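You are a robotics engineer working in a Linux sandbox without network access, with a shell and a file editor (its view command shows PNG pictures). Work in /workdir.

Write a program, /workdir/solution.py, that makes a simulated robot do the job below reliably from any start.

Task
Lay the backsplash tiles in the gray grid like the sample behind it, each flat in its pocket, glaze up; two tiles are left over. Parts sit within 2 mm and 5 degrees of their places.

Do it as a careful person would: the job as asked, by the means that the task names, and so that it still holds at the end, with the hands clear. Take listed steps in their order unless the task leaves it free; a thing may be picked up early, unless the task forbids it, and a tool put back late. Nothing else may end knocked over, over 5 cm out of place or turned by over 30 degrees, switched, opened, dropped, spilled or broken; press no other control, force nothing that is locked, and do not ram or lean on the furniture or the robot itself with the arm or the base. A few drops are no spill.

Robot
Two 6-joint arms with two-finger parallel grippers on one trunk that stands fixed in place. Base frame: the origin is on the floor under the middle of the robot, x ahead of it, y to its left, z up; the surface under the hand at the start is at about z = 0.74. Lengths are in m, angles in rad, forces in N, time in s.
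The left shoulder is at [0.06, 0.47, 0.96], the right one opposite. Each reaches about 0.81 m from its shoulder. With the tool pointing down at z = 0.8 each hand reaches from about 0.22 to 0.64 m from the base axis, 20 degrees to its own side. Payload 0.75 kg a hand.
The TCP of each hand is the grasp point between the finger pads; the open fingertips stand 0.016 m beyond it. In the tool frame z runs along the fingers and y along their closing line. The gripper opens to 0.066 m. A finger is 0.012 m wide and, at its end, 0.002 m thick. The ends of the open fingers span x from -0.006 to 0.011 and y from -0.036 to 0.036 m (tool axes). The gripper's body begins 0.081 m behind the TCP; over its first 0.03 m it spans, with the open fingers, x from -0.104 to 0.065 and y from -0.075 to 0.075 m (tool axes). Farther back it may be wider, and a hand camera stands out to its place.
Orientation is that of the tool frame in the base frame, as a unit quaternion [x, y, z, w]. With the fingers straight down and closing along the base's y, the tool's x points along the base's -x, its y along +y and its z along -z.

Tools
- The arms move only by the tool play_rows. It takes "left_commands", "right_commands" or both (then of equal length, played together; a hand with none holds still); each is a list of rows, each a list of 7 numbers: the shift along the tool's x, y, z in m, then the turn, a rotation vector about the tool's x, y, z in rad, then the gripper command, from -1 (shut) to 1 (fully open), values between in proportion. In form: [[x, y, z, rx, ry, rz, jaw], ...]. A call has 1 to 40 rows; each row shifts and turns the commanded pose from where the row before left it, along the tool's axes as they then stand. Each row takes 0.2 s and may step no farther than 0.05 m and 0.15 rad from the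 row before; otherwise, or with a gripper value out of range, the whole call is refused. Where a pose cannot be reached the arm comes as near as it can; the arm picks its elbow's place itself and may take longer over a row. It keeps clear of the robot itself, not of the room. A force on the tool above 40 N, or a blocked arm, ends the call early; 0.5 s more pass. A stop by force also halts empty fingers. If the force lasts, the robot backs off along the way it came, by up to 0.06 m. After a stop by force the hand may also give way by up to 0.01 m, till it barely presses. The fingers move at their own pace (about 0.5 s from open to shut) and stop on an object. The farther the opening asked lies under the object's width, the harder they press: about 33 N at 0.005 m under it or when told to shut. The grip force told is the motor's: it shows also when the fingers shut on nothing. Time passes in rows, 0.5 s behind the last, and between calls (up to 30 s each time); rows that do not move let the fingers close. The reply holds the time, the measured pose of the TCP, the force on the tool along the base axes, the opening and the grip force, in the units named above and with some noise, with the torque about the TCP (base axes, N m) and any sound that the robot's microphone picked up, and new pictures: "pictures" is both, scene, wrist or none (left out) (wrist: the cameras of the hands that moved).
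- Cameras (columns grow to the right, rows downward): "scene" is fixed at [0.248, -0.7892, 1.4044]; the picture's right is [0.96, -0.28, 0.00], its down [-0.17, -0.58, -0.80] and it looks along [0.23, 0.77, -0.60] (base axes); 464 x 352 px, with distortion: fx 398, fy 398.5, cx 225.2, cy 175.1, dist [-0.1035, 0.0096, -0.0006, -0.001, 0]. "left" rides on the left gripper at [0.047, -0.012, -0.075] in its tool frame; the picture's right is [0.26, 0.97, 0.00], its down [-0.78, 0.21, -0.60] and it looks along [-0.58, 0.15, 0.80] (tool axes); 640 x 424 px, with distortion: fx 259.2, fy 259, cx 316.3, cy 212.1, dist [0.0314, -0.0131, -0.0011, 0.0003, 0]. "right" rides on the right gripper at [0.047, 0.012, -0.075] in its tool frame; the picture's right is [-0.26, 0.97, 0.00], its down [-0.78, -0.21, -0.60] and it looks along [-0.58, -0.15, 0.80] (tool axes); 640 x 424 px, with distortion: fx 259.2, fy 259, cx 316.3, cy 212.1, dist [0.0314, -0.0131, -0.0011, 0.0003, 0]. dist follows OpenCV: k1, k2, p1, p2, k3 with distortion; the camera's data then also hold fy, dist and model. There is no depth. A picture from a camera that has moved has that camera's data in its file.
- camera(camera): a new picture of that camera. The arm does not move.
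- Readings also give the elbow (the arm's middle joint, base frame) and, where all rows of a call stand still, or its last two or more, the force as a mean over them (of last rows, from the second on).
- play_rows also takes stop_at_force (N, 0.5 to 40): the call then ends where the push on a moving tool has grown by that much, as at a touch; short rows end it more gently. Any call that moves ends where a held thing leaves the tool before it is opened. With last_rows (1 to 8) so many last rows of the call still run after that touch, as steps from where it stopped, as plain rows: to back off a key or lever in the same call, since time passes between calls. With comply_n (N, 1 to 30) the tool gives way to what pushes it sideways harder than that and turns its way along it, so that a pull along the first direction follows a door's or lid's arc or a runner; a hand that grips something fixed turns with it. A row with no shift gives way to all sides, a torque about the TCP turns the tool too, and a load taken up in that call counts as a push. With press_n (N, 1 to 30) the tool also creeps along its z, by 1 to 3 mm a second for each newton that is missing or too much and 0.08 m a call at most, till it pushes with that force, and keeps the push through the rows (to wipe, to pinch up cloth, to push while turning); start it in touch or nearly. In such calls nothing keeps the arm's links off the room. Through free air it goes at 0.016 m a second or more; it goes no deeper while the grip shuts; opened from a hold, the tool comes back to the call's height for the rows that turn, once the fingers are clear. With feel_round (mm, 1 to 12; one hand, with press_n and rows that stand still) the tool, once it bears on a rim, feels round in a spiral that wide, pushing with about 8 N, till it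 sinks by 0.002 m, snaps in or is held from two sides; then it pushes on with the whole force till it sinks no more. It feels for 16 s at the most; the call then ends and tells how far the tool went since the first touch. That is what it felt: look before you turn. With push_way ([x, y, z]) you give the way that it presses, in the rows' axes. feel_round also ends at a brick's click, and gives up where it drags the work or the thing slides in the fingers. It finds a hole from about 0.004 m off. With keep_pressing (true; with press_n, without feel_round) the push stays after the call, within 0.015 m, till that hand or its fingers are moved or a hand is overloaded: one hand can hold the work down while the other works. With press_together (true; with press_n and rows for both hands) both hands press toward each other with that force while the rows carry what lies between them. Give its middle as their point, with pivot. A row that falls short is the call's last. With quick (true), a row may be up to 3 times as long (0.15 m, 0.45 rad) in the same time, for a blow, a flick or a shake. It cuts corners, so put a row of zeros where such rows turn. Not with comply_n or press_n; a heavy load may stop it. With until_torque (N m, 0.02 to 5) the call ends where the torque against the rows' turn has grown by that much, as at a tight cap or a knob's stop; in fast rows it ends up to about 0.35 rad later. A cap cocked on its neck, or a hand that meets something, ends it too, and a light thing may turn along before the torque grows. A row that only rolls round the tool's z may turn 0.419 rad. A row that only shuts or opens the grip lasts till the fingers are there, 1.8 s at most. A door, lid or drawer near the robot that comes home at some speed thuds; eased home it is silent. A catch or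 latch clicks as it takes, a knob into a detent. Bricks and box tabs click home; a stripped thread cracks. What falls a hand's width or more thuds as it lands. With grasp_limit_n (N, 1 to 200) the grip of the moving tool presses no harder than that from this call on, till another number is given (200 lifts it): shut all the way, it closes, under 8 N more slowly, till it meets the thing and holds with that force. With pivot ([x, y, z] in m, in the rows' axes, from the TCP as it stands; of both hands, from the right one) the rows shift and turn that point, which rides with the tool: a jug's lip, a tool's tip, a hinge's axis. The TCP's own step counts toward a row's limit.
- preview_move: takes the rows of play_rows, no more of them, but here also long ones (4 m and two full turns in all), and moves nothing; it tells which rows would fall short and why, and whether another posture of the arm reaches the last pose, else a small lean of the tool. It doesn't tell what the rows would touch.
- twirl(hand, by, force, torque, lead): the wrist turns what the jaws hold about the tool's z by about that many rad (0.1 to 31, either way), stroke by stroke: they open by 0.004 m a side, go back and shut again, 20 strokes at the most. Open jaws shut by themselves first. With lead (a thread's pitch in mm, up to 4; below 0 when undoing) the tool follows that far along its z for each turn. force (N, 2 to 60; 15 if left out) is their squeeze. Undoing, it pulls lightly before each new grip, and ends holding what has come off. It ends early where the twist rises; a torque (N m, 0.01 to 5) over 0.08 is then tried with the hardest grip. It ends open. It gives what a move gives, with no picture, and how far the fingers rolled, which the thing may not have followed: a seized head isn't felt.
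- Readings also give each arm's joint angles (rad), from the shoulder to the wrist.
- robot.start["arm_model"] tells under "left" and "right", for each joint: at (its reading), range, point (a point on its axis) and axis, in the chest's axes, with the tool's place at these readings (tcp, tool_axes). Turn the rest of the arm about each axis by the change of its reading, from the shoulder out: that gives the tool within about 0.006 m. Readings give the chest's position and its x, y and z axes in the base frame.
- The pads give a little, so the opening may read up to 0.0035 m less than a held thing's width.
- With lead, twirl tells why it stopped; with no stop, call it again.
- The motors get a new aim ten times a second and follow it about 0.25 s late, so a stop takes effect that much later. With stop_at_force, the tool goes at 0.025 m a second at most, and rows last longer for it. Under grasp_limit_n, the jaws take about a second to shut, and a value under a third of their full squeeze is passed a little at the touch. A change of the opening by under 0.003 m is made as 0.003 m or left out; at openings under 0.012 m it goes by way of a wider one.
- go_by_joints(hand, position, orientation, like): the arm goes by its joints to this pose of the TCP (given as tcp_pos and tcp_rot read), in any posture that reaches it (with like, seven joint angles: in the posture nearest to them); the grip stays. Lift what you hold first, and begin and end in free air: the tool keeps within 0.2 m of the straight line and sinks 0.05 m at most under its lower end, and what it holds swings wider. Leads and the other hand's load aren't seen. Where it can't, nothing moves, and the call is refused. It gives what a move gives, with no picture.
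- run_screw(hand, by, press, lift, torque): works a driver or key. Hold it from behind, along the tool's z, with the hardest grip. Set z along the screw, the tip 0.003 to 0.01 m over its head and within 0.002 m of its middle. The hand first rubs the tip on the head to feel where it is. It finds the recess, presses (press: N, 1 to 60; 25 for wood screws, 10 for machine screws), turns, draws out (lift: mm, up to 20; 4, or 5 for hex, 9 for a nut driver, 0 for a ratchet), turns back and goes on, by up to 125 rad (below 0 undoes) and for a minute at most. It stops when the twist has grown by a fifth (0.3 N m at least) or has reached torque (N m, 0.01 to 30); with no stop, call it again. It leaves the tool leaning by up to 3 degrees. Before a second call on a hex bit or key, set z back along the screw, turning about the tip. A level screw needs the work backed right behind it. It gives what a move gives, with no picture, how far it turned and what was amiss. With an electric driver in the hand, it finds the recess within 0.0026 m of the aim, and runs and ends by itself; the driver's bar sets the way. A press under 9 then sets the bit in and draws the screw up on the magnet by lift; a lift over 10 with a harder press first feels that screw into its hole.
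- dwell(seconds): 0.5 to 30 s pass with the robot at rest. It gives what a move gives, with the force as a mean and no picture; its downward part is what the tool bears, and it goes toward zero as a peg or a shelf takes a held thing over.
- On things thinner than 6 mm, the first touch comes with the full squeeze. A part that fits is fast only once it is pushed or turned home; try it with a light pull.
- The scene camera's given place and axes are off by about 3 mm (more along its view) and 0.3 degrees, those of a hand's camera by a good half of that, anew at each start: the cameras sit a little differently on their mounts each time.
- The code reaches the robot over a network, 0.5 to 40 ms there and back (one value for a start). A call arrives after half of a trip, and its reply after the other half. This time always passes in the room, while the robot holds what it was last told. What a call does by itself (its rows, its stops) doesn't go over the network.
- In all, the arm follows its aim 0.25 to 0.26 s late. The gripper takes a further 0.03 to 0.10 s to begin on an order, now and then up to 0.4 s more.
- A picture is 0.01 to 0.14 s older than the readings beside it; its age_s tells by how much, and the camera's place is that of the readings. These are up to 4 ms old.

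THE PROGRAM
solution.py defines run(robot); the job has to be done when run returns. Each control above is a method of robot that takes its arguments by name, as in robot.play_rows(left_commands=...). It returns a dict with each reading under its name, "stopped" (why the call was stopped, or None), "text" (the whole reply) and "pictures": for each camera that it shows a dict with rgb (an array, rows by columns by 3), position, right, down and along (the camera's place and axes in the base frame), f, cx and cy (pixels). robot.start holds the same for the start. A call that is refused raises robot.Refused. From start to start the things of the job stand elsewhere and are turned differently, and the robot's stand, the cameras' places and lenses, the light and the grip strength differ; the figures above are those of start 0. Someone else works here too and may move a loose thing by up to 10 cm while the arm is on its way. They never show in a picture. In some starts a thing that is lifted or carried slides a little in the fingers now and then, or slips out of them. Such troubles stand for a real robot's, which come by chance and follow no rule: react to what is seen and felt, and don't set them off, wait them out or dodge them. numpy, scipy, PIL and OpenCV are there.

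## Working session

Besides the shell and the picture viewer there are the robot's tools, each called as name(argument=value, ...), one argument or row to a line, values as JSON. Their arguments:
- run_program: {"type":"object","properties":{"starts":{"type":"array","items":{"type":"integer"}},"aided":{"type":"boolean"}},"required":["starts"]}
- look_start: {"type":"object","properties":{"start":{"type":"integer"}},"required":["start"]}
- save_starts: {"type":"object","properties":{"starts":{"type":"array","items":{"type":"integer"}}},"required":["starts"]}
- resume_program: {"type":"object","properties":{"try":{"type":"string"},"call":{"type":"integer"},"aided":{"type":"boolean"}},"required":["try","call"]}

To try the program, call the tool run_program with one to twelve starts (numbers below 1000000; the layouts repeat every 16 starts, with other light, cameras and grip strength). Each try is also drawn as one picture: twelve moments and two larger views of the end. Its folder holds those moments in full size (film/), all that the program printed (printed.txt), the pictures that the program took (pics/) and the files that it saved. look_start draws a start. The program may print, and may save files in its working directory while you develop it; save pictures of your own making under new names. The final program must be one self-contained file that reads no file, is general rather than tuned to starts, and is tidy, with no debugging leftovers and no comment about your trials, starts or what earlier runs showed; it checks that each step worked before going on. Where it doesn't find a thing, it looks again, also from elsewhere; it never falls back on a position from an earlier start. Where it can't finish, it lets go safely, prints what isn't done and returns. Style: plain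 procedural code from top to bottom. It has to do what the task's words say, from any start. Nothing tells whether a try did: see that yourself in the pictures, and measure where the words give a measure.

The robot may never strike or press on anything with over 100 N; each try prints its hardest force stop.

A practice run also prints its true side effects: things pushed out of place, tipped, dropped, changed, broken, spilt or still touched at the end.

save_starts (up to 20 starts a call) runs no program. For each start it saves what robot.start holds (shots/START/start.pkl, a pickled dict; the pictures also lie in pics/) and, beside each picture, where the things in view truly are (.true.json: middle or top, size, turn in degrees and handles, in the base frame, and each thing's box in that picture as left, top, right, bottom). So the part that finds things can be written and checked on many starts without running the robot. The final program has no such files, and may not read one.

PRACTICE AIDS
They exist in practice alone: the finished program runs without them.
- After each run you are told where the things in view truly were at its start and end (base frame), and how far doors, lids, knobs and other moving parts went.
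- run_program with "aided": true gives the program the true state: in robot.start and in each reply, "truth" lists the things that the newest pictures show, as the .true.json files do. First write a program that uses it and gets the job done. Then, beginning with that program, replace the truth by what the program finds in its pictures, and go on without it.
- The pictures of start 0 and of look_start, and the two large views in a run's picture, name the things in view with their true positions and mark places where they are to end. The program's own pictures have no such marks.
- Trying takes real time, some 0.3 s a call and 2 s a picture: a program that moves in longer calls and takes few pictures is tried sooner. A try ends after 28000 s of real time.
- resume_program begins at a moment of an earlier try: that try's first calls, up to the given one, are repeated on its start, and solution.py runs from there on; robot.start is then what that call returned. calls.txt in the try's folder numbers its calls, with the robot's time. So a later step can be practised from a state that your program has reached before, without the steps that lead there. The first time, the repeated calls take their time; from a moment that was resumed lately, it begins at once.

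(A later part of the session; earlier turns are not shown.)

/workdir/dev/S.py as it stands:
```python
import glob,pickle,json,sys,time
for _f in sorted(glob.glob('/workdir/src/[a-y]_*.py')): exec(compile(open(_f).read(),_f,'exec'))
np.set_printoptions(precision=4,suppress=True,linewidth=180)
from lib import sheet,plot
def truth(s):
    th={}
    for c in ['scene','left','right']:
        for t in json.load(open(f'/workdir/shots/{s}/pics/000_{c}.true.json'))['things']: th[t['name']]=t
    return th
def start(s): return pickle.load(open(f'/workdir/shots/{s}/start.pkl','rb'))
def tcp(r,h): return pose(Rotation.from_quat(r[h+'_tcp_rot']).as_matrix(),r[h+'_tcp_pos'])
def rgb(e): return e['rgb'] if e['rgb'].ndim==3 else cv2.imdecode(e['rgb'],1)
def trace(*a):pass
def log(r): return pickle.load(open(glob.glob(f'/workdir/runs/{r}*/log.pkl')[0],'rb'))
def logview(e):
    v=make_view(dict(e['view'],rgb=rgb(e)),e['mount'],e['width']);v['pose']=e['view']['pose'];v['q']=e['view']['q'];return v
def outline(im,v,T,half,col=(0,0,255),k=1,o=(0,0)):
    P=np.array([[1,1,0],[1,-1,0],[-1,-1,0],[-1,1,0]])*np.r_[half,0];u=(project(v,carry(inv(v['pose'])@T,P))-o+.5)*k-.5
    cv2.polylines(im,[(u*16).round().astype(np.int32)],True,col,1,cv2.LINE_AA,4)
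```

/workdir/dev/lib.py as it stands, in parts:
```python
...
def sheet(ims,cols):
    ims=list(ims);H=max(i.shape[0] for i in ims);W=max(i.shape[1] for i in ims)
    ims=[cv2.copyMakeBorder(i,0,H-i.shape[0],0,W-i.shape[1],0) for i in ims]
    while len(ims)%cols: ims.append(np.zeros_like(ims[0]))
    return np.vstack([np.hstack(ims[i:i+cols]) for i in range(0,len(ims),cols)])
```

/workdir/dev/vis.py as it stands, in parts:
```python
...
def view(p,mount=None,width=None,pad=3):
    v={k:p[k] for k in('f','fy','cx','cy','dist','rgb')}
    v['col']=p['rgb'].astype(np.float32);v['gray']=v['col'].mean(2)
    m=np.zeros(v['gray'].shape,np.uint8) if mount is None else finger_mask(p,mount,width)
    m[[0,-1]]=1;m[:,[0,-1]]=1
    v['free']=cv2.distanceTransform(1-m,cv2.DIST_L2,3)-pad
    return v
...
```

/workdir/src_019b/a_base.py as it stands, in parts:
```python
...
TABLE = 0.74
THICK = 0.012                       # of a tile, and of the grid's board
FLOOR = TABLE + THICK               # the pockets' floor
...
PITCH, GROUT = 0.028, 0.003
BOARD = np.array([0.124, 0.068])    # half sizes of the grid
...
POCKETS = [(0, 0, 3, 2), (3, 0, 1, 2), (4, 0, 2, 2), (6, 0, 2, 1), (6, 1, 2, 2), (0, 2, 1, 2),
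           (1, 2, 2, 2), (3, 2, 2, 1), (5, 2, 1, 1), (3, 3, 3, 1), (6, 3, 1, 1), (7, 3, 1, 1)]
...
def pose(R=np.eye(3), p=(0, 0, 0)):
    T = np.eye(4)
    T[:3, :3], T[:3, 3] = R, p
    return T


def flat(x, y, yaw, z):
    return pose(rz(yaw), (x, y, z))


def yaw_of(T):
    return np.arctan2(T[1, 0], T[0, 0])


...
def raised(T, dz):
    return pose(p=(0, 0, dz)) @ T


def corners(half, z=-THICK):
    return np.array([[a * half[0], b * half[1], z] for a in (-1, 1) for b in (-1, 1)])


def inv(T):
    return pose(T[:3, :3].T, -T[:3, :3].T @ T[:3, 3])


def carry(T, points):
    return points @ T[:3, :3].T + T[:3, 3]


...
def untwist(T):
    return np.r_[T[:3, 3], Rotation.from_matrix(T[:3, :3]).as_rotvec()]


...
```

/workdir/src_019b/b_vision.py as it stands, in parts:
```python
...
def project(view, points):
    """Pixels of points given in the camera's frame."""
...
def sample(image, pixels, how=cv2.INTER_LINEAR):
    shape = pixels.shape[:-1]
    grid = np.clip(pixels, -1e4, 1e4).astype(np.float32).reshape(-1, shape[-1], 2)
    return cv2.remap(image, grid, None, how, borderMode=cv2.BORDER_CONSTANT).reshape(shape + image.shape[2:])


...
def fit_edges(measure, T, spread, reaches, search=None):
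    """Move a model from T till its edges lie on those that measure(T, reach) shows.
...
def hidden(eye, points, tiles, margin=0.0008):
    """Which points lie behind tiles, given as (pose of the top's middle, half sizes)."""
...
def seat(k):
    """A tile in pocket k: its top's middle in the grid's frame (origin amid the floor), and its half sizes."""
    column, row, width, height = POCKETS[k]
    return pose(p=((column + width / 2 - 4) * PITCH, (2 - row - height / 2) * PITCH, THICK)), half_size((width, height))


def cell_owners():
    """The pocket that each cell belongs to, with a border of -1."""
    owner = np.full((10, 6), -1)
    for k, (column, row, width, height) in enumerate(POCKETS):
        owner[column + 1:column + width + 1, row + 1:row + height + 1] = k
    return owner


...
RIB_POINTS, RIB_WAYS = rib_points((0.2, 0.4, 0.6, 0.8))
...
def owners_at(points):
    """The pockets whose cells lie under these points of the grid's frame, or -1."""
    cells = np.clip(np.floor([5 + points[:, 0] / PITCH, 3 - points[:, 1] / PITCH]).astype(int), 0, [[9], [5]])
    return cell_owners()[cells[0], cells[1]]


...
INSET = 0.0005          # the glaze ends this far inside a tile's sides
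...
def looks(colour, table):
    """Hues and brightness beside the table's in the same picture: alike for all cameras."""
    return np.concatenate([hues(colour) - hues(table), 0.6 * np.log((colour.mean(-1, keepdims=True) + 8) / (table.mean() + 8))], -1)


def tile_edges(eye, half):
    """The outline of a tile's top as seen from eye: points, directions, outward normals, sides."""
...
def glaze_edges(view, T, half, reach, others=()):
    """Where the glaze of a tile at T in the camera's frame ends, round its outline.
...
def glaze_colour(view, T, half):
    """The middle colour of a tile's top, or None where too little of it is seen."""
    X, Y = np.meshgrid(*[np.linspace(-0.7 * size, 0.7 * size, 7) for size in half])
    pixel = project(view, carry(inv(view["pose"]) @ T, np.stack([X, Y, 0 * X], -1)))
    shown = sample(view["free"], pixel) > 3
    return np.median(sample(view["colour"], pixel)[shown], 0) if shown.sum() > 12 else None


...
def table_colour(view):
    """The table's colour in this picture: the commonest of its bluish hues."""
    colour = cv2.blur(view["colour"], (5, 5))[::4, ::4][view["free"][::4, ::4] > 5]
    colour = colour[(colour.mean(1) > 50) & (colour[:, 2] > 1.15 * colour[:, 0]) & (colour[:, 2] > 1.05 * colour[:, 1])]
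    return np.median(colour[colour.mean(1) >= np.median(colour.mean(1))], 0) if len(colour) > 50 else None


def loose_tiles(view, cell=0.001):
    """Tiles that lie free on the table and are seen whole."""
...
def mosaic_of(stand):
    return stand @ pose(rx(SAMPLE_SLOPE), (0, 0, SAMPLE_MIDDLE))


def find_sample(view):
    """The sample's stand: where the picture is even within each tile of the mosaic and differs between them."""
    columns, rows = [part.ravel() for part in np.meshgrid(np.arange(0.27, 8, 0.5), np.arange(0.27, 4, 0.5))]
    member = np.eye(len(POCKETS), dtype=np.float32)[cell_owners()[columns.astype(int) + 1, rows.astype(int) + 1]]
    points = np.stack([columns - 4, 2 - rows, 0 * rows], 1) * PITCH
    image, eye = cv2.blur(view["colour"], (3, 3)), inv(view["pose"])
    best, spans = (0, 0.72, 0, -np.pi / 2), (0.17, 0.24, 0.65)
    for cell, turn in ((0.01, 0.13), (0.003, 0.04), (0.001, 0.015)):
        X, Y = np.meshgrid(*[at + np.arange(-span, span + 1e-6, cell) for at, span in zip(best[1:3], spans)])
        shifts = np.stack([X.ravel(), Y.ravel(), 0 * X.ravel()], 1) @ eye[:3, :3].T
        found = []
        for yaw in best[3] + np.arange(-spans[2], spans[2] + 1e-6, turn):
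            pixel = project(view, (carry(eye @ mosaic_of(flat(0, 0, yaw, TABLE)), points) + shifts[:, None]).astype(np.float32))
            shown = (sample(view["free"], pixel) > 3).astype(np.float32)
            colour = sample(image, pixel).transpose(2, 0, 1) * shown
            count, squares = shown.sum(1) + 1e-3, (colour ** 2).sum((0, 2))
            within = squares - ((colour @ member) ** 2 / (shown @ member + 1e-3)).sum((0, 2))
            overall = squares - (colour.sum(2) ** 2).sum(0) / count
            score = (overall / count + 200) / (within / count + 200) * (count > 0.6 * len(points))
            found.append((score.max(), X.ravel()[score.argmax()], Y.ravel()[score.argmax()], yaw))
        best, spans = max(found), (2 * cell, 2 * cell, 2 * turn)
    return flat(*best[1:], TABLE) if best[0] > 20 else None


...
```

View /workdir/dev/m.png

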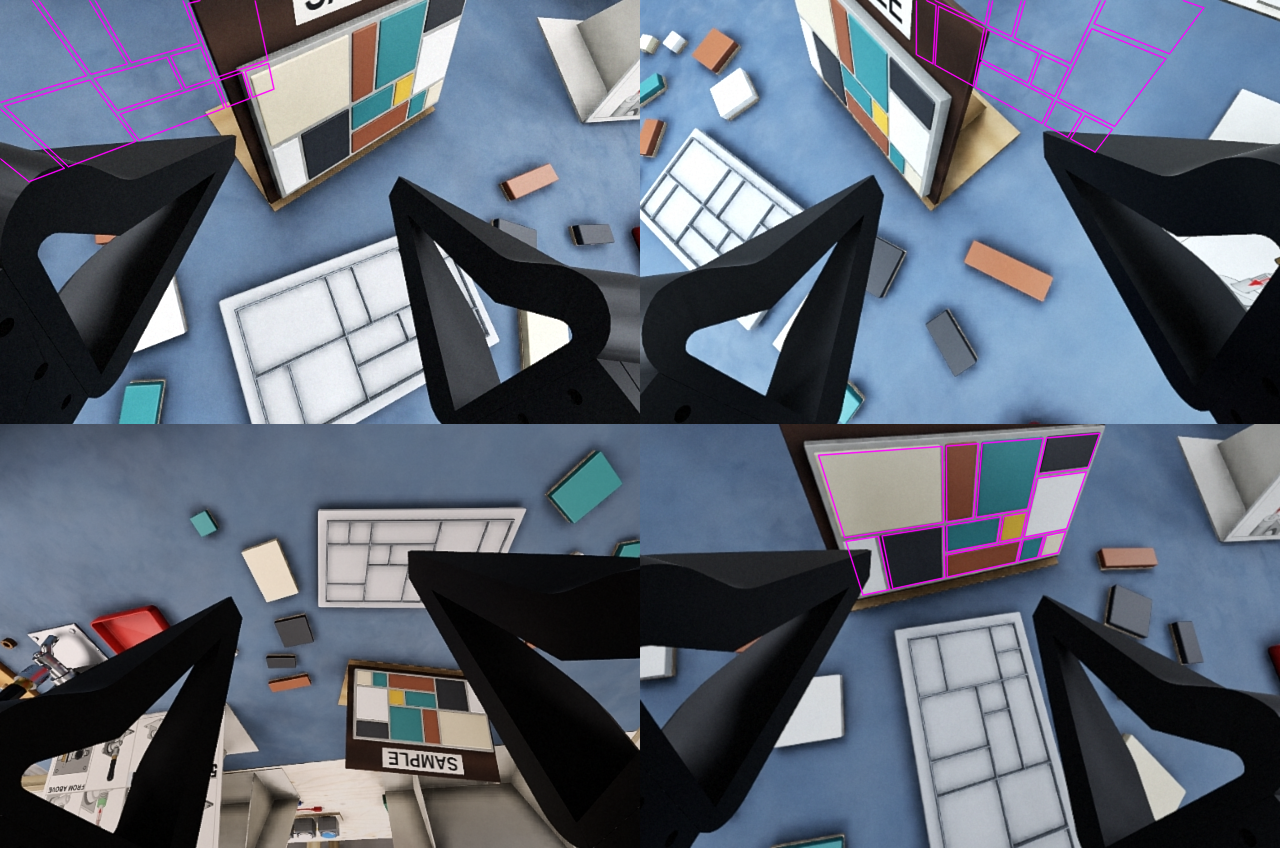

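```bash
cd /workdir; python - <<'E'
p='src/b_vision.py';s=open(p).read()
old=s[s.index('def find_sample(view)'):]
new='''def search_sample(view, count):
    """The likeliest places of the sample's stand: the picture is even within each tile of the mosaic, and differs between them."""
    columns, rows = [part.ravel() for part in np.meshgrid(np.arange(0.27, 8, 0.5), np.arange(0.27, 4, 0.5))]
    member = np.eye(len(POCKETS), dtype=np.float32)[cell_owners()[columns.astype(int) + 1, rows.astype(int) + 1]]
    points = np.stack([columns - 4, 2 - rows, 0 * rows], 1) * PITCH
    across = 0.005 * np.cross(RIB_WAYS, [0, 0, 1.0])
    pairs = np.unique([owners_at(RIB_POINTS + across), owners_at(RIB_POINTS - across)], axis=1)
    pairs = pairs[:, pairs.min(0) >= 0]
    image, eye = cv2.blur(view["colour"], (3, 3)), inv(view["pose"])

    def best_near(place, spans, cell, turn, count):
        X, Y = [part.ravel() for part in np.meshgrid(*[at + np.arange(-span, span + 1e-6, cell) for at, span in zip(place, spans[:2])])]
        shifts, found = np.stack([X, Y, 0 * X], 1) @ eye[:3, :3].T, []
        for yaw in place[2] + np.arange(-spans[2], spans[2] + 1e-6, turn):
            pixel = project(view, (carry(eye @ mosaic_of(flat(0, 0, yaw, TABLE)), points) + shifts[:, None]).astype(np.float32))
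            shown = (sample(view["free"], pixel) > 3).astype(np.float32)
            colour, size = sample(image, pixel).transpose(2, 0, 1) * shown, shown @ member
            mean = colour @ member / (size + 1e-3)
            within = ((colour ** 2 @ member / (size + 1e-3) - mean ** 2).sum(0) * size).sum(1) / (size.sum(1) + 1e-3)
            between = np.minimum(((mean[..., pairs[0]] - mean[..., pairs[1]]) ** 2).sum(0), 8000) * (size[:, pairs].min(1) > 1)
            score = between.mean(1) / (within + 300)
            found += [(score[n], X[n], Y[n], yaw) for n in np.argsort(-score)[:count]]
        return [entry[1:] for entry in sorted(found, reverse=True)[:count]]

    places = [best_near(place, (0.012, 0.012, 0.12), 0.002, 0.03, 1)[0]
              for place in best_near((0.72, 0, -np.pi / 2), (0.2, 0.26, 0.78), 0.01, 0.13, count)]
    return [flat(*place, TABLE) for place in places]


def fit_sample(view, stand):
    """The mosaic's pose in the room from its tiles' outlines, and how much of each outline is seen where it should be."""
    last = {}

    def measure(T, reach):
        parts = []
        for k in range(len(POCKETS)):
            middle = raised(seat(k)[0], -THICK)
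            J, response, _ = glaze_edges(view, inv(view["pose"]) @ T @ middle, seat(k)[1] + INSET, reach)
            J[:, 3:6] += np.cross(middle[:3, 3], J[:, :3])
            parts.append((J, response, np.full(len(J), k)))
        J, response, last["pockets"] = [np.concatenate(part) for part in zip(*parts)]
        return J, response, np.ones(len(J))

    fit = fit_edges(measure, mosaic_of(stand), [0.003, 0.003, 0.003, 0.03, 0.03, 0.02, 0.0005], (4, 3, 2, 2))
    agree = np.bincount(last["pockets"][fit["agree"]], minlength=len(POCKETS)) if fit["count"] else np.zeros(len(POCKETS))
    return dict(fit, stand=stand, outlines=agree / [len(tile_edges(np.ones(3), seat(k)[1])[0]) for k in range(len(POCKETS))])


def find_sample(view):
    """The best fit of the sample, or None where the view doesn't show it."""
    fit = max((fit_sample(view, stand) for stand in search_sample(view, 4)), key=lambda fit: fit["count"])
    return fit if fit["outlines"].mean() > 0.4 and fit["share"] > 0.6 else None


def sample_colours(view, fit):
    """The sample's tiles that this view shows well, by pocket: their looks, and whether they are washed out."""
    table, found = table_colour(view), {}
    for k in np.flatnonzero(fit["outlines"] > 0.4):
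        middle, half = seat(k)
        colour = glaze_colour(view, fit["pose"] @ raised(middle, -THICK), half * 0.8)
        if colour is not None and table is not None:
            found[k] = looks(colour, table), colour.min() > 240
    return found
'''
open(p,'w').write(s.replace(old,new))
E
cd dev; cat > t26.py <<'E'
# sample finding on all survey views against the truth
from S import *
np.set_printoptions(precision=2,suppress=True,linewidth=200)
R=[]
for f in sorted(glob.glob('sv/*.pkl'))[int(sys.argv[1])::2]:
    D=pickle.load(open(f,'rb'));t=D['truth']['mosaic sample']
    for i,e in enumerate(D['views']):
        v=logview(e);S=flat(*t['centre'][:2],np.radians(t['yaw']),TABLE)@pose(p=(0,-.028,0))
        P=carry(inv(v['pose'])@mosaic_of(S),np.array([seat(k)[0][:3,3]*[1,1,0] for k in range(12)]))
        vis=((sample(v['free'],project(v,P))>3)&(P[:,2]>0)).sum()
        if vis<3 and not(i<2 or i==7):continue
        t0=time.time();fits=[fit_sample(v,s) for s in search_sample(v,4)];fit=max(fits,key=lambda f:f['count'])
        err=untwist(inv(S)@fit['stand'])[[0,1,5]]*1000
        R.append(dict(f=f,i=i,vis=vis,err=err,share=fit['share'],out=fit['outlines'],t=time.time()-t0,col=sample_colours(v,fit),n=[f['count'] for f in fits],d=untwist(inv(mosaic_of(fit['stand']))@fit['pose'])))
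pickle.dump(R,open(f't26_{sys.argv[1]}.pkl','wb'))
E
export OMP_NUM_THREADS=1; time (python t26.py 0 & python t26.py 1; wait); cat > t26b.py <<'E'
from S import *
np.set_printoptions(precision=2,suppress=True,linewidth=200)
R=sum([pickle.load(open(f't26_{i}.pkl','rb')) for i in (0,1)],[])
good=[r for r in R if abs(r['err'][:2]).max()<15];bad=[r for r in R if abs(r['err'][:2]).max()>=15]
print(len(good),len(bad),'time',np.mean([r['t'] for r in R]))
print('bad max',max(r['share'] for r in bad),max(r['out'].mean() for r in bad))
for r in sorted(bad,key=lambda r:-r['out'].mean())[:4]+[r for r in bad if r['vis']>7]:print('BAD',r['f'][3:-4],r['i'],r['vis'],r['err'].round(),round(r['share'],2),r['out'].mean().round(2))
for r in sorted(good,key=lambda r:r['out'].mean())[:16]:print(r['f'][3:-4],r['i'],r['vis'],r['err'].round(),round(r['share'],2),r['out'].mean().round(2),r['out'],r['n'])
print(np.percentile([r['out'] for r in good if r['vis']>10],[10,50,90],axis=0));print(np.mean([r['d'] for r in good],0)*1000,np.std([r['d'] for r in good],0)*1000)
E
python t26b.py
```

```text
94 68 time 1.819277079017074
bad max 0.60431654676259 0.402513396663013
BAD 021_start26 1 4 [-140.  173. -127.] 0.38 0.4
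BAD 021_start29 7 2 [  63. -149. -333.] 0.46 0.37
BAD 016_start15 1 2 [-111.  174. -314.] 0.31 0.32
BAD 015_start7 1 0 [-347.  -64.  511.] 0.31 0.32
BAD 020_start18 7 8 [  51. -174. -637.] 0.15 0.13
BAD 021_start30 21 12 [-158.  112.  -34.] 0.21 0.15
021_start26 7 1 [  2.  -2. -57.] 0.96 0.1 [0.   0.   0.   0.   0.   0.44 0.53 0.   0.   0.28 0.   0.  ] [np.int64(47), np.int64(23), np.int64(4), np.int64(4)]
015_start6 15 3 [   8.   10. -133.] 0.88 0.17 [0.   0.   0.   0.   0.   0.   0.33 0.   0.   0.68 0.5  0.57] [np.int64(49), np.int64(70), np.int64(14), np.int64(11)]
021_start31 7 1 [-3. -2.  6.] 0.97 0.21 [0.   0.   0.   0.   0.   0.44 0.47 0.   0.   0.57 0.54 0.46] [np.int64(29), np.int64(85), np.int64(25), np.int64(19)]
015_start7 14 3 [ -0.  -0. -79.] 1.0 0.26 [0.   0.   0.   0.   0.15 0.   0.12 0.   0.   0.6  1.07 1.14] [np.int64(97), np.int64(96), np.int64(10), np.int64(29)]
021_start25 7 3 [-8.  3. 38.] 0.95 0.27 [0.   0.   0.   0.   0.1  0.06 0.33 0.   0.   0.62 1.   1.14] [np.int64(21), np.int64(41), np.int64(104), np.int64(14)]
021_start24 1 5 [ 10.   2. -15.] 0.71 0.29 [0.39 0.88 0.03 0.   0.   0.53 1.   0.41 0.   0.25 0.   0.  ] [np.int64(131), np.int64(131), np.int64(29), np.int64(30)]
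019_start13 15 3 [-4. -4. 17.] 1.0 0.29 [0.   0.   0.   0.   0.33 0.   0.   0.   0.43 0.5  1.14 1.14] [np.int64(109), np.int64(40), np.int64(109), np.int64(109)]
020_start16 3 3 [  2.  -2. -62.] 0.89 0.3 [0.22 0.   0.   0.   0.25 0.65 0.93 0.12 0.   0.28 0.14 1.  ] [np.int64(101), np.int64(126), np.int64(49), np.int64(39)]
020_start17 14 3 [-1.  0.  1.] 1.0 0.3 [0.   0.   0.   0.   0.35 0.   0.   0.   0.36 0.62 1.14 1.14] [np.int64(70), np.int64(113), np.int64(113), np.int64(7)]
020_start16 6 4 [-2. -4.  8.] 0.99 0.32 [0.41 0.29 0.   0.   0.   1.03 1.   0.56 0.   0.57 0.   0.  ] [np.int64(146), np.int64(146), np.int64(4), np.int64(21)]
015_start0 7 4 [ -1.   0. -52.] 1.0 0.32 [0.41 0.29 0.   0.   0.   1.06 1.   0.56 0.   0.57 0.   0.  ] [np.int64(147), np.int64(147), np.int64(16), np.int64(5)]
015_start3 7 3 [-2. -3. -5.] 0.98 0.34 [0.   0.   0.   0.   0.35 0.   0.33 0.   0.32 0.8  1.14 1.14] [np.int64(132), np.int64(132), np.int64(34), np.int64(35)]
020_start18 3 4 [-0.  1. 53.] 0.95 0.36 [0.   0.   0.   0.65 0.72 0.   0.   0.   0.36 0.35 1.11 1.14] [np.int64(136), np.int64(138), np.int64(136), np.int64(136)]
019_start3 7 3 [-6. -3. 25.] 0.97 0.37 [0.   0.   0.   0.   0.4  0.12 0.35 0.06 0.39 0.88 1.14 1.14] [np.int64(146), np.int64(34), np.int64(53), np.int64(33)]
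016_start5 7 4 [  7.  -5. -20.] 0.94 0.38 [0.   0.   0.   0.   0.57 0.   0.23 0.24 0.64 0.88 1.14 0.86] [np.int64(149), np.int64(31), np.int64(29), np.int64(39)]
015_start5 7 4 [  7.  -5. -20.] 0.95 0.38 [0.   0.   0.   0.   0.55 0.   0.25 0.24 0.68 0.9  1.14 0.86] [np.int64(151), np.int64(29), np.int64(40), np.int64(24)]
[[0.33 0.97 0.75 0.53 0.3  0.12 0.8  1.   0.93 1.   1.04 0.25]
 [0.63 1.06 1.   1.06 0.6  0.53 1.   1.06 1.11 1.05 1.11 0.43]
 [1.   1.06 1.   1.06 0.85 1.06 1.   1.06 1.14 1.05 1.14 0.71]]
[-0.44  0.65  4.74  1.41  5.82  2.6 ] [ 2.5   1.57  2.7  10.31 21.43 13.96]
real	2m43.047s
user	5m5.940s
sys	0m3.898s
```

```bash
cd /workdir/dev; cat > t27.py <<'E'
from S import *
np.set_printoptions(precision=3,suppress=True,linewidth=200)
ims=[]
for name,i in [('021_start30',21),('021_start28',24),('020_start18',7),('021_start27',0)]:
    D=pickle.load(open(f'sv/{name}.pkl','rb'));e=D['views'][i];v=logview(e);im=rgb(e)[...,::-1].copy()
    t=D['truth']['mosaic sample'];S=flat(*t['centre'][:2],np.radians(t['yaw']),TABLE)@pose(p=(0,-.028,0));print(t['centre'],t['yaw'])
    fit=fit_sample(v,S);print(fit['share'],fit['count'])
    for k in range(12):outline(im,v,mosaic_of(S)@raised(seat(k)[0],-THICK),seat(k)[1],(0,255,0))
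    print([untwist(inv(S)@s)[[0,1,5]] for s in search_sample(v,6)])
    ims.append(im)
cv2.imwrite('m.png',sheet(ims,2))
E
python t27.py; python - <<'E'
import pickle,glob,numpy as np
print(sorted({(*np.round(t['centre'][:2],2).tolist(),t['yaw']) for t in [pickle.load(open(f,'rb'))['truth']['mosaic sample'] for f in glob.glob('/workdir/dev/sv/*.pkl')]}))
E
```

```text
[0.81, -0.017, 0.817] -64.0
0.8878504672897196 380
[array([-0.197, -0.201, -0.034]), array([-0.158,  0.112, -0.034]), array([-0.152,  0.129, -0.224]), array([-0.151,  0.131, -0.234]), array([-0.159,  0.11 , -0.024]), array([-0.147,  0.14 ,  0.386])]
[0.748, -0.115, 0.817] -104.0
0.8205741626794258 343
[array([-0.003, -0.004, -0.016]), array([ 0.123, -0.09 , -0.246]), array([ 0.07 , -0.066,  0.114]), array([ 0.102, -0.07 ,  0.144]), array([0.085, 0.111, 0.144]), array([ 0.121, -0.082, -0.266])]
[0.719, -0.15, 0.817] -85.0
0.722488038277512 151
[array([ 0.051, -0.174, -0.637]), array([ 0.051, -0.17 , -0.597]), array([ 0.071, -0.17 , -0.407]), array([-0.099, -0.031, -0.347]), array([-0.181,  0.007, -0.017]), array([-0.185,  0.005,  0.053])]
[0.712, -0.031, 0.817] -110.0
0.8465116279069768 364
[array([-0.005, -0.003, -0.011]), array([-0.005, -0.002, -0.001]), array([-0.005, -0.003, -0.011]), array([-0.005, -0.003, -0.011]), array([-0.005, -0.003, -0.011]), array([-0.005, -0.002, -0.001])]
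[(0.68, -0.08, -95.0), (0.69, -0.07, -87.0), (0.7, -0.07, -98.0), (0.71, -0.08, -83.0), (0.71, -0.03, -110.0), (0.72, -0.15, -85.0), (0.72, -0.09, -88.0), (0.72, 0.01, -95.0), (0.73, -0.07, -68.0), (0.73, -0.06, -68.0), (0.74, -0.03, -125.0), (0.75, -0.12, -104.0), (0.75, -0.04, -81.0), (0.76, -0.11, -80.0), (0.77, -0.08, -121.0), (0.79, -0.09, -80.0), (0.81, -0.02, -64.0)]
```

View /workdir/dev/m.png

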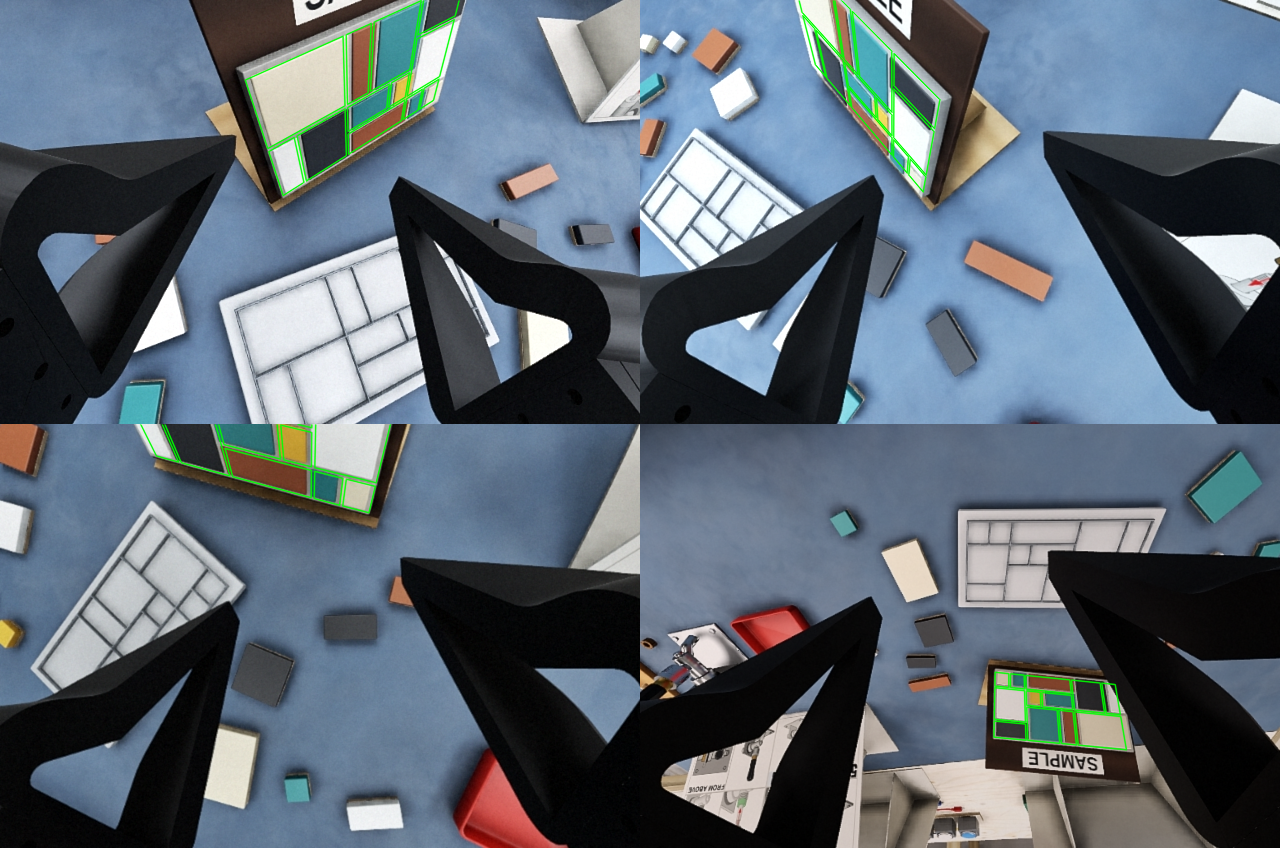

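```bash
cd /workdir/dev; cat > t28.py <<'E'
from S import *
np.set_printoptions(precision=2,suppress=True,linewidth=200)
columns, rows = [part.ravel() for part in np.meshgrid(np.arange(0.27, 8, 0.5), np.arange(0.27, 4, 0.5))]
member = np.eye(len(POCKETS), dtype=np.float32)[cell_owners()[columns.astype(int) + 1, rows.astype(int) + 1]]
points = np.stack([columns - 4, 2 - rows, 0 * rows], 1) * PITCH
across = 0.005 * np.cross(RIB_WAYS, [0, 0, 1.0])
pairs = np.unique([owners_at(RIB_POINTS + across), owners_at(RIB_POINTS - across)], axis=1);pairs = pairs[:, pairs.min(0) >= 0]
R=[r for r in sum([pickle.load(open(f't26_{i}.pkl','rb')) for i in (0,1)],[]) if r['vis']>=8]
V=[(cap,c) for cap in (1000,2500,8000) for c in (300,1500,5000)];out=[]
for r in R:
    D=pickle.load(open(r['f'],'rb'));t=D['truth']['mosaic sample'];view=logview(D['views'][r['i']]);S=flat(*t['centre'][:2],np.radians(t['yaw']),TABLE)@pose(p=(0,-.028,0))
    image, eye = cv2.blur(view["colour"], (3, 3)), inv(view["pose"])
    X,Y=[p.ravel() for p in np.meshgrid(np.arange(.52,.92,.01),np.arange(-.26,.26,.01))];shifts=np.stack([X, Y, 0 * X], 1) @ eye[:3, :3].T;sc=[];ok=[]
    for yaw in -np.pi/2+np.arange(-.78,.79,.13):
        pixel = project(view, (carry(eye @ mosaic_of(flat(0, 0, yaw, TABLE)), points) + shifts[:, None]).astype(np.float32))
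        shown = (sample(view["free"], pixel) > 3).astype(np.float32)
        colour, size = sample(image, pixel).transpose(2, 0, 1) * shown, shown @ member
        mean = colour @ member / (size + 1e-3)
        within = ((colour ** 2 @ member / (size + 1e-3) - mean ** 2).sum(0) * size).sum(1) / (size.sum(1) + 1e-3)
        d=((mean[..., pairs[0]] - mean[..., pairs[1]]) ** 2).sum(0)* (size[:, pairs].min(1) > 1)
        sc.append([np.minimum(d,cap).mean(1)/(within+c) for cap,c in V]);ok.append((np.hypot(X-S[0,3],Y-S[1,3])<.014)&(abs(yaw-yaw_of(S))<.15))
    sc=np.concatenate(sc,1);ok=np.concatenate(ok)
    out.append(sc[:,ok].max(1)/np.where(np.tile(np.hypot(X-S[0,3],Y-S[1,3])>.025,13),sc,0).max(1))
out=np.array(out);print(len(out))
for v,o in zip(V,out.T):print(v,np.sort(o)[:8],np.median(o))
E
time python t28.py
```

```text
72
(1000, 300) [0.43 0.44 0.57 0.68 0.75 0.81 0.83 0.84] 2.0041704
(1000, 1500) [0.51 0.86 0.89 1.15 1.23 1.26 1.28 1.29] 1.7332635
(1000, 5000) [0.6  0.69 1.   1.08 1.18 1.19 1.19 1.19] 1.3532507
(2500, 300) [0.43 0.59 0.83 0.85 0.95 1.11 1.12 1.17] 2.581675
(2500, 1500) [0.72 0.98 1.1  1.33 1.34 1.36 1.42 1.49] 2.0939994
(2500, 5000) [0.74 0.77 1.09 1.26 1.27 1.3  1.32 1.33] 1.4932197
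(8000, 300) [0.45 0.68 0.82 1.08 1.16 1.23 1.46 1.55] 3.6397233
(8000, 1500) [0.82 1.26 1.33 1.62 1.66 1.73 1.86 1.87] 2.654551
(8000, 5000) [0.81 0.99 1.27 1.41 1.48 1.49 1.5  1.54] 1.8125048
real	1m28.437s
user	2m50.432s
sys	0m1.267s
```

```bash
cd /workdir; python - <<'E'
p='src/b_vision.py';s=open(p).read()
s=s.replace("score = between.mean(1) / (within + 300)","score = between.mean(1) / (within + 1500)")
old=s[s.index('def fit_sample(view'):]
new='''def fit_sample(view, stand):
    """The mosaic's pose in the room, from its tiles' outlines."""
    def measure(T, reach):
        parts = []
        for k in range(len(POCKETS)):
            middle = raised(seat(k)[0], -THICK)
            J, response, _ = glaze_edges(view, inv(view["pose"]) @ T @ middle, seat(k)[1] + INSET, reach)
            J[:, 3:6] += np.cross(middle[:3, 3], J[:, :3])
            parts.append((J, response, np.ones(len(J))))
        return [np.concatenate(part) for part in zip(*parts)]

    return dict(fit_edges(measure, mosaic_of(stand), [0.003, 0.003, 0.003, 0.03, 0.03, 0.02, 0.0005], (4, 3, 2, 2)), stand=stand)


def find_sample(view, guess):
    """The best fit of the sample, or None where the view doesn't show it."""
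    fit = max((fit_sample(view, stand) for stand in search_sample(view, guess)), key=lambda fit: fit["count"] * fit["share"])
    return fit if fit["count"] > 220 and fit["share"] > 0.66 else None


def sample_colours(view, mosaic):
    """The sample's tiles that this view shows well clear of the fingers, by pocket: their looks, and whether they are washed out."""
    table, found = table_colour(view), {}
    for k in range(len(POCKETS)):
        middle, half = seat(k)
        colour = glaze_colour(dict(view, free=view["free"] - 6), mosaic @ raised(middle, -THICK), half * 0.8)
        if colour is not None and table is not None:
            found[k] = looks(colour, table), colour.min() > 240
    return found
'''
s=s.replace(old,new)
s=s.replace("def search_sample(view, count):","def search_sample(view, guess):")
old=s[s.index("    places = [best_near(place, (0.012"):s.index("def fit_sample")]
new='''    places = best_near((0.72, 0, -np.pi / 2), (0.2, 0.26, 0.78), 0.01, 0.13, 3) + [(*guess[:2, 3], yaw_of(guess))]
    return [flat(*best_near(place, (0.012, 0.012, 0.12), 0.002, 0.03, 1)[0], TABLE) for place in places]


'''
s=s.replace(old,new)
open(p,'w').write(s)
E
cd dev; cat > t26.py <<'E'
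# sample finding on all survey views against the truth
from S import *
R=[]
for f in sorted(glob.glob('sv/*.pkl'))[int(sys.argv[1])::2]:
    D=pickle.load(open(f,'rb'));t=D['truth']['mosaic sample']
    for i,e in enumerate(D['views']):
        v=logview(e);S=flat(*t['centre'][:2],np.radians(t['yaw']),TABLE)@pose(p=(0,-.028,0))
        P=carry(inv(v['pose'])@mosaic_of(S),np.array([seat(k)[0][:3,3]*[1,1,0] for k in range(12)]))
        vis=((sample(v['free'],project(v,P))>3)&(P[:,2]>0)).sum()
        if vis<3 and not(i<2 or i==7):continue
        t0=time.time();fits=[fit_sample(v,s) for s in search_sample(v,flat(0.68, -0.05, -np.pi / 2, TABLE))];fit=max(fits,key=lambda f:f['count']*f['share'])
        err=untwist(inv(S)@fit['stand'])[[0,1,5]]*1000
        R.append(dict(f=f,i=i,vis=vis,err=err,share=fit['share'],count=fit['count'],t=time.time()-t0,col=sample_colours(v,fit['pose'])))
pickle.dump(R,open(f't26_{sys.argv[1]}.pkl','wb'))
E
export OMP_NUM_THREADS=1; (python t26.py 0 & python t26.py 1; wait); cat > t26b.py <<'E'
from S import *
np.set_printoptions(precision=2,suppress=True,linewidth=200)
R=sum([pickle.load(open(f't26_{i}.pkl','rb')) for i in (0,1)],[])
good=[r for r in R if abs(r['err'][:2]).max()<15];bad=[r for r in R if abs(r['err'][:2]).max()>=15]
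print(len(good),len(bad),'time',np.mean([r['t'] for r in R]))
for r in sorted(bad,key=lambda r:-r['count']*r['share'])[:4]+[r for r in bad if r['vis']>7]:print('BAD',r['f'][3:-4],r['i'],r['vis'],r['err'].round(),round(r['share'],2),r['count'])
for r in sorted([r for r in good if r['vis']>5],key=lambda r:r['share'])[:6]:print(r['f'][3:-4],r['i'],r['vis'],r['err'].round(),round(r['share'],2),r['count'])
ok=[r for r in R if r['count']>220 and r['share']>.66];print(len(ok),abs(np.array([r['err'] for r in ok])).max(0))
for k in range(12):
    A=np.array([r['col'][k][0] for r in ok if k in r['col']]);print(k,len(A),A.min(0),np.median(A,0),A.max(0),sum(r['col'][k][1] for r in ok if k in r['col']))
E
python t26b.py
```

```text
87 75 time 1.4451604831365892
BAD 019_start9 7 3 [-16.   6.  -2.] 0.96 99
BAD 021_start29 7 2 [  46. -145. -333.] 0.47 162
BAD 015_start3 7 3 [-34.  -4.  55.] 0.77 85
BAD 021_start26 1 4 [-136.  184. -227.] 0.37 165
BAD 020_start18 7 8 [  51. -174. -637.] 0.15 56
020_start18 0 12 [-4.  5.  3.] 0.72 321
021_start28 0 12 [ -1.   5. -16.] 0.73 326
021_start24 0 12 [  8.   6. -15.] 0.73 329
021_start25 0 12 [-9.  9.  8.] 0.74 330
021_start31 0 12 [  3.  -0. -24.] 0.75 337
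021_start29 0 12 [ -5.   3. -13.] 0.76 331
72 [11.59  9.   52.36]
0 67 [-0.59  0.01  0.13] [-0.49  0.06  0.21] [-0.41  0.12  0.3 ] 1
1 70 [-1.47 -0.26 -0.46] [-1.14 -0.21 -0.22] [-0.82 -0.15  0.02] 0
2 70 [ 0.12  0.41 -0.33] [ 0.4   0.66 -0.1 ] [0.59 0.87 0.06] 0
3 65 [-0.33 -0.09 -0.57] [-0.28 -0.03 -0.41] [-0.14 -0.01 -0.17] 0
4 70 [-0.47 -0.05  0.19] [-0.36 -0.01  0.3 ] [-0.28  0.04  0.37] 33
5 51 [-0.45 -0.04  0.18] [-0.36 -0.    0.26] [-0.3   0.02  0.34] 9
6 69 [-0.33 -0.09 -0.87] [-0.23 -0.04 -0.64] [-0.11 -0.   -0.2 ] 0
7 72 [ 0.15  0.44 -0.35] [ 0.49  0.73 -0.16] [0.69 0.88 0.04] 0
8 72 [-1.63  0.43 -0.04] [-1.41  0.73  0.08] [-1.07  0.84  0.18] 0
9 72 [-1.43 -0.27 -0.39] [-1.22 -0.21 -0.23] [-0.92 -0.16 -0.01] 0
10 68 [ 0.19  0.48 -0.26] [ 0.49  0.72 -0.12] [0.64 0.87 0.02] 0
11 65 [-0.55  0.    0.18] [-0.47  0.04  0.25] [-0.36  0.08  0.32] 5
```

```bash
cd /workdir/dev; cat > t29.py <<'E'
# loose tile detection on all survey views against the truth
from S import *
np.set_printoptions(precision=2,suppress=True,linewidth=200)
out=[]
for f in sorted(glob.glob('sv/*.pkl'))[int(sys.argv[1])::2]:
    D=pickle.load(open(f,'rb'));t=D['truth']['mosaic sample'];S=flat(*t['centre'][:2],np.radians(t['yaw']),TABLE)@pose(p=(0,-.028,0))
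    for i,e in enumerate(D['views'][2:]):
        th={**D['truth'],**e['truth']};tiles={n:t for n,t in th.items() if n.endswith('tile')}
        v=logview(e);t0=time.time();found=[n for n in loose_tiles(v) if not hidden(v['pose'][:3,3],n['pose'][None,:3,3],[(D['G'],BOARD),(mosaic_of(S),BOARD)])[0]];dt=time.time()-t0
        vis={}
        for n,t in tiles.items():
            T=flat(*t['centre'][:2],np.radians(t['yaw']),FLOOR);P=carry(inv(v['pose'])@T,corners(np.array(t['size'][:2])/2,0))
            if (sample(v['free'],project(v,P))>8).all() and np.linalg.norm(T[:2,3]-v['pose'][:2,3])<.3:vis[n]=np.linalg.norm(P.mean(0))
        for n in found:
            name=min(tiles,key=lambda k:np.linalg.norm(tiles[k]['centre'][:2]-n['pose'][:2,3]));d=np.linalg.norm(tiles[name]['centre'][:2]-n['pose'][:2,3])
            n['name']=name if d<.012 and abs(np.sort(tiles[name]['size'][:2])-np.sort(2*n['half'])).max()<.004 else None
        out.append(dict(f=f[3:-4],i=i+2,found=found,vis=vis,t=dt))
pickle.dump(out,open(f't29_{sys.argv[1]}.pkl','wb'))
E
cat > t29b.py <<'E'
from S import *
np.set_printoptions(precision=2,suppress=True,linewidth=200)
R=sum([pickle.load(open(f't29_{i}.pkl','rb')) for i in (0,1)],[])
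print('time',np.mean([r['t'] for r in R]))
for name in sorted({n for r in R for n in r['vis']}):
    v=[any(n['name']==name for n in r['found']) for r in R if name in r['vis']];A=np.array([n['looks'] for r in R for n in r['found'] if n['name']==name])
    per=[sum(n['name']==name for r in R if r['f']==f and r['i']<18 for n in r['found']) for f in sorted({r['f'] for r in R})]
    print(name.ljust(18),len(v),np.mean(v).round(2),'per run',sorted(per)[:5],np.percentile(A,2,axis=0),np.median(A,0),np.percentile(A,98,axis=0))
for r in R:
    for n in r['found']:
        if n['name'] is None:print('FALSE',r['f'],r['i'],n['pose'][:2,3],n['half']*2000,n['looks'])
E
export OMP_NUM_THREADS=1; (python t29.py 0 & python t29.py 1; wait); python t29b.py
```

```text
time 0.7485401325316225
large cream tile   118 1.0 per run [2, 2, 3, 3, 3] [-0.53 -0.04  0.2 ] [-0.43  0.03  0.28] [-0.33  0.07  0.34]
long brown tile    28 1.0 per run [0, 1, 1, 1, 1] [-1.09 -0.17 -0.05] [-0.85 -0.11  0.05] [-0.56 -0.06  0.16]
short black tile   99 0.75 per run [0, 0, 2, 2, 2] [-0.33 -0.05 -0.37] [-0.29 -0.03 -0.24] [-0.24 -0.01 -0.  ]
short brown tile   76 1.0 per run [1, 2, 2, 2, 2] [-1.29 -0.19 -0.12] [-1.08 -0.14 -0.04] [-0.74 -0.08  0.07]
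short teal tile    147 1.0 per run [2, 3, 3, 3, 4] [ 0.07  0.35 -0.03] [0.29 0.6  0.04] [0.44 0.73 0.1 ]
short white tile   75 0.99 per run [1, 2, 2, 2, 2] [-0.47 -0.05  0.2 ] [-0.35 -0.01  0.29] [-0.27  0.02  0.37]
small cream tile   81 1.0 per run [2, 2, 2, 2, 2] [-0.52 -0.04  0.19] [-0.43  0.03  0.3 ] [-0.29  0.08  0.35]
small teal tile    143 1.0 per run [2, 3, 3, 4, 4] [-0.02  0.27 -0.02] [0.19 0.49 0.06] [0.37 0.65 0.15]
small white tile   65 0.94 per run [2, 2, 2, 2, 2] [-0.5  -0.05  0.2 ] [-0.38 -0.01  0.31] [-0.28  0.02  0.39]
small yellow tile  153 1.0 per run [2, 3, 3, 4, 4] [-1.38  0.3   0.1 ] [-1.14  0.59  0.16] [-0.74  0.77  0.22]
square black tile  127 0.78 per run [0, 1, 1, 1, 2] [-0.33 -0.06 -0.39] [-0.29 -0.03 -0.23] [-0.23 -0.   -0.01]
square brown tile  45 1.0 per run [1, 1, 2, 2, 2] [-1.14 -0.19 -0.06] [-1.   -0.13  0.  ] [-0.77 -0.06  0.08]
square teal tile   145 1.0 per run [4, 4, 5, 5, 5] [ 0.03  0.3  -0.03] [0.33 0.62 0.03] [0.45 0.74 0.12]
square white tile  134 1.0 per run [2, 2, 2, 3, 3] [-0.5  -0.05  0.19] [-0.38 -0.01  0.31] [-0.28  0.02  0.39]
FALSE 020_start20 5 [ 0.49 -0.29] [53. 53.] [-0.4   0.08  0.32]
FALSE 019_start9 3 [ 0.57 -0.24] [53. 53.] [-0.31 -0.03 -0.17]
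FALSE 019_start9 3 [ 0.65 -0.29] [81. 25.] [-0.95 -0.1   0.04]
FALSE 019_start9 3 [ 0.49 -0.38] [53. 25.] [-0.34  0.    0.33]
FALSE 019_start9 14 [ 0.57 -0.24] [53. 53.] [-0.31 -0.01 -0.27]
FALSE 019_start9 14 [ 0.49 -0.38] [53. 25.] [-0.39 -0.01  0.24]
FALSE 019_start9 19 [ 0.65 -0.29] [81. 25.] [-0.68 -0.07  0.13]
FALSE 019_start9 19 [ 0.58 -0.35] [53. 25.] [-0.3  -0.02 -0.04]
FALSE 021_start25 3 [ 0.57 -0.24] [53. 53.] [-0.29 -0.   -0.16]
FALSE 021_start25 3 [ 0.65 -0.3 ] [81. 25.] [-0.88 -0.06  0.02]
FALSE 021_start25 3 [ 0.58 -0.35] [53. 25.] [-0.29 -0.01 -0.02]
FALSE 021_start25 3 [ 0.49 -0.38] [53. 25.] [-0.28  0.    0.29]
FALSE 021_start25 13 [ 0.57 -0.24] [53. 53.] [-0.31 -0.02 -0.18]
FALSE 021_start25 13 [ 0.49 -0.38] [53. 25.] [-0.31 -0.01  0.28]
FALSE 021_start25 18 [ 0.65 -0.29] [81. 25.] [-0.62 -0.06  0.15]
```

```bash
cd /workdir/dev; cat > t30.py <<'E'
from S import *
np.set_printoptions(precision=2,suppress=True,linewidth=200)
R=sum([pickle.load(open(f't29_{i}.pkl','rb')) for i in (0,1)],[])
A=[];ims=[];Ds={}
for r in R:
    for name in r['vis']:
        if ('black' in name or 'white' in name) and not any(n['name']==name for n in r['found']):
            D=pickle.load(open(f"sv/{r['f']}.pkl",'rb'));e=D['views'][r['i']];v=logview(e);t={**D['truth'],**e['truth']}[name];T=flat(*t['centre'][:2],np.radians(t['yaw']),FLOOR)
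            c=glaze_colour(v,T,np.array(t['size'][:2])/2*.6);tb=table_colour(v);A.append(looks(c,tb))
            u=project(v,carry(inv(v['pose']),T[None,:3,3]))[0].astype(int);im=np.pad(rgb(e),((70,70),(70,70),(0,0)))[u[1]:u[1]+140,u[0]:u[0]+140,::-1].copy()
            cv2.putText(im,f"{A[-1][0]:.2f} {A[-1][2]:.2f}",(3,135),0,.45,(0,255,255));ims.append(im)
cv2.imwrite('m.png',sheet(ims,10));print(np.sort(np.array(A),0).T)
E
python t30.py
```

```text
[[-0.4  -0.36 -0.36 -0.34 -0.32 -0.32 -0.31 -0.3  -0.3  -0.3  -0.3  -0.3  -0.29 -0.29 -0.29 -0.29 -0.28 -0.27 -0.27 -0.27 -0.27 -0.27 -0.26 -0.26 -0.26 -0.26 -0.26 -0.26 -0.25 -0.25 -0.24 -0.24
  -0.24 -0.24 -0.24 -0.23 -0.23 -0.23 -0.23 -0.23 -0.22 -0.22 -0.22 -0.22 -0.22 -0.21 -0.21 -0.21 -0.21 -0.21 -0.21 -0.21 -0.2  -0.2  -0.2  -0.2  -0.19 -0.17]
 [-0.07 -0.06 -0.06 -0.06 -0.06 -0.05 -0.05 -0.05 -0.05 -0.05 -0.05 -0.05 -0.05 -0.05 -0.05 -0.05 -0.04 -0.04 -0.04 -0.04 -0.04 -0.04 -0.04 -0.04 -0.04 -0.04 -0.04 -0.04 -0.04 -0.03 -0.03 -0.03
  -0.03 -0.03 -0.03 -0.03 -0.03 -0.03 -0.03 -0.03 -0.03 -0.03 -0.03 -0.02 -0.02 -0.02 -0.02 -0.02 -0.02 -0.02 -0.02 -0.02 -0.02 -0.01 -0.01 -0.   -0.    0.01]
 [-0.4  -0.38 -0.38 -0.38 -0.35 -0.35 -0.34 -0.32 -0.31 -0.3  -0.3  -0.29 -0.29 -0.29 -0.29 -0.27 -0.27 -0.27 -0.26 -0.26 -0.25 -0.25 -0.25 -0.25 -0.25 -0.24 -0.24 -0.22 -0.22 -0.21 -0.2  -0.19
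  -0.19 -0.18 -0.17 -0.15 -0.15 -0.14 -0.14 -0.12 -0.12 -0.12 -0.11 -0.1  -0.07 -0.06 -0.06 -0.05 -0.04 -0.03 -0.03 -0.    0.    0.17  0.19  0.19  0.21  0.29]]
```

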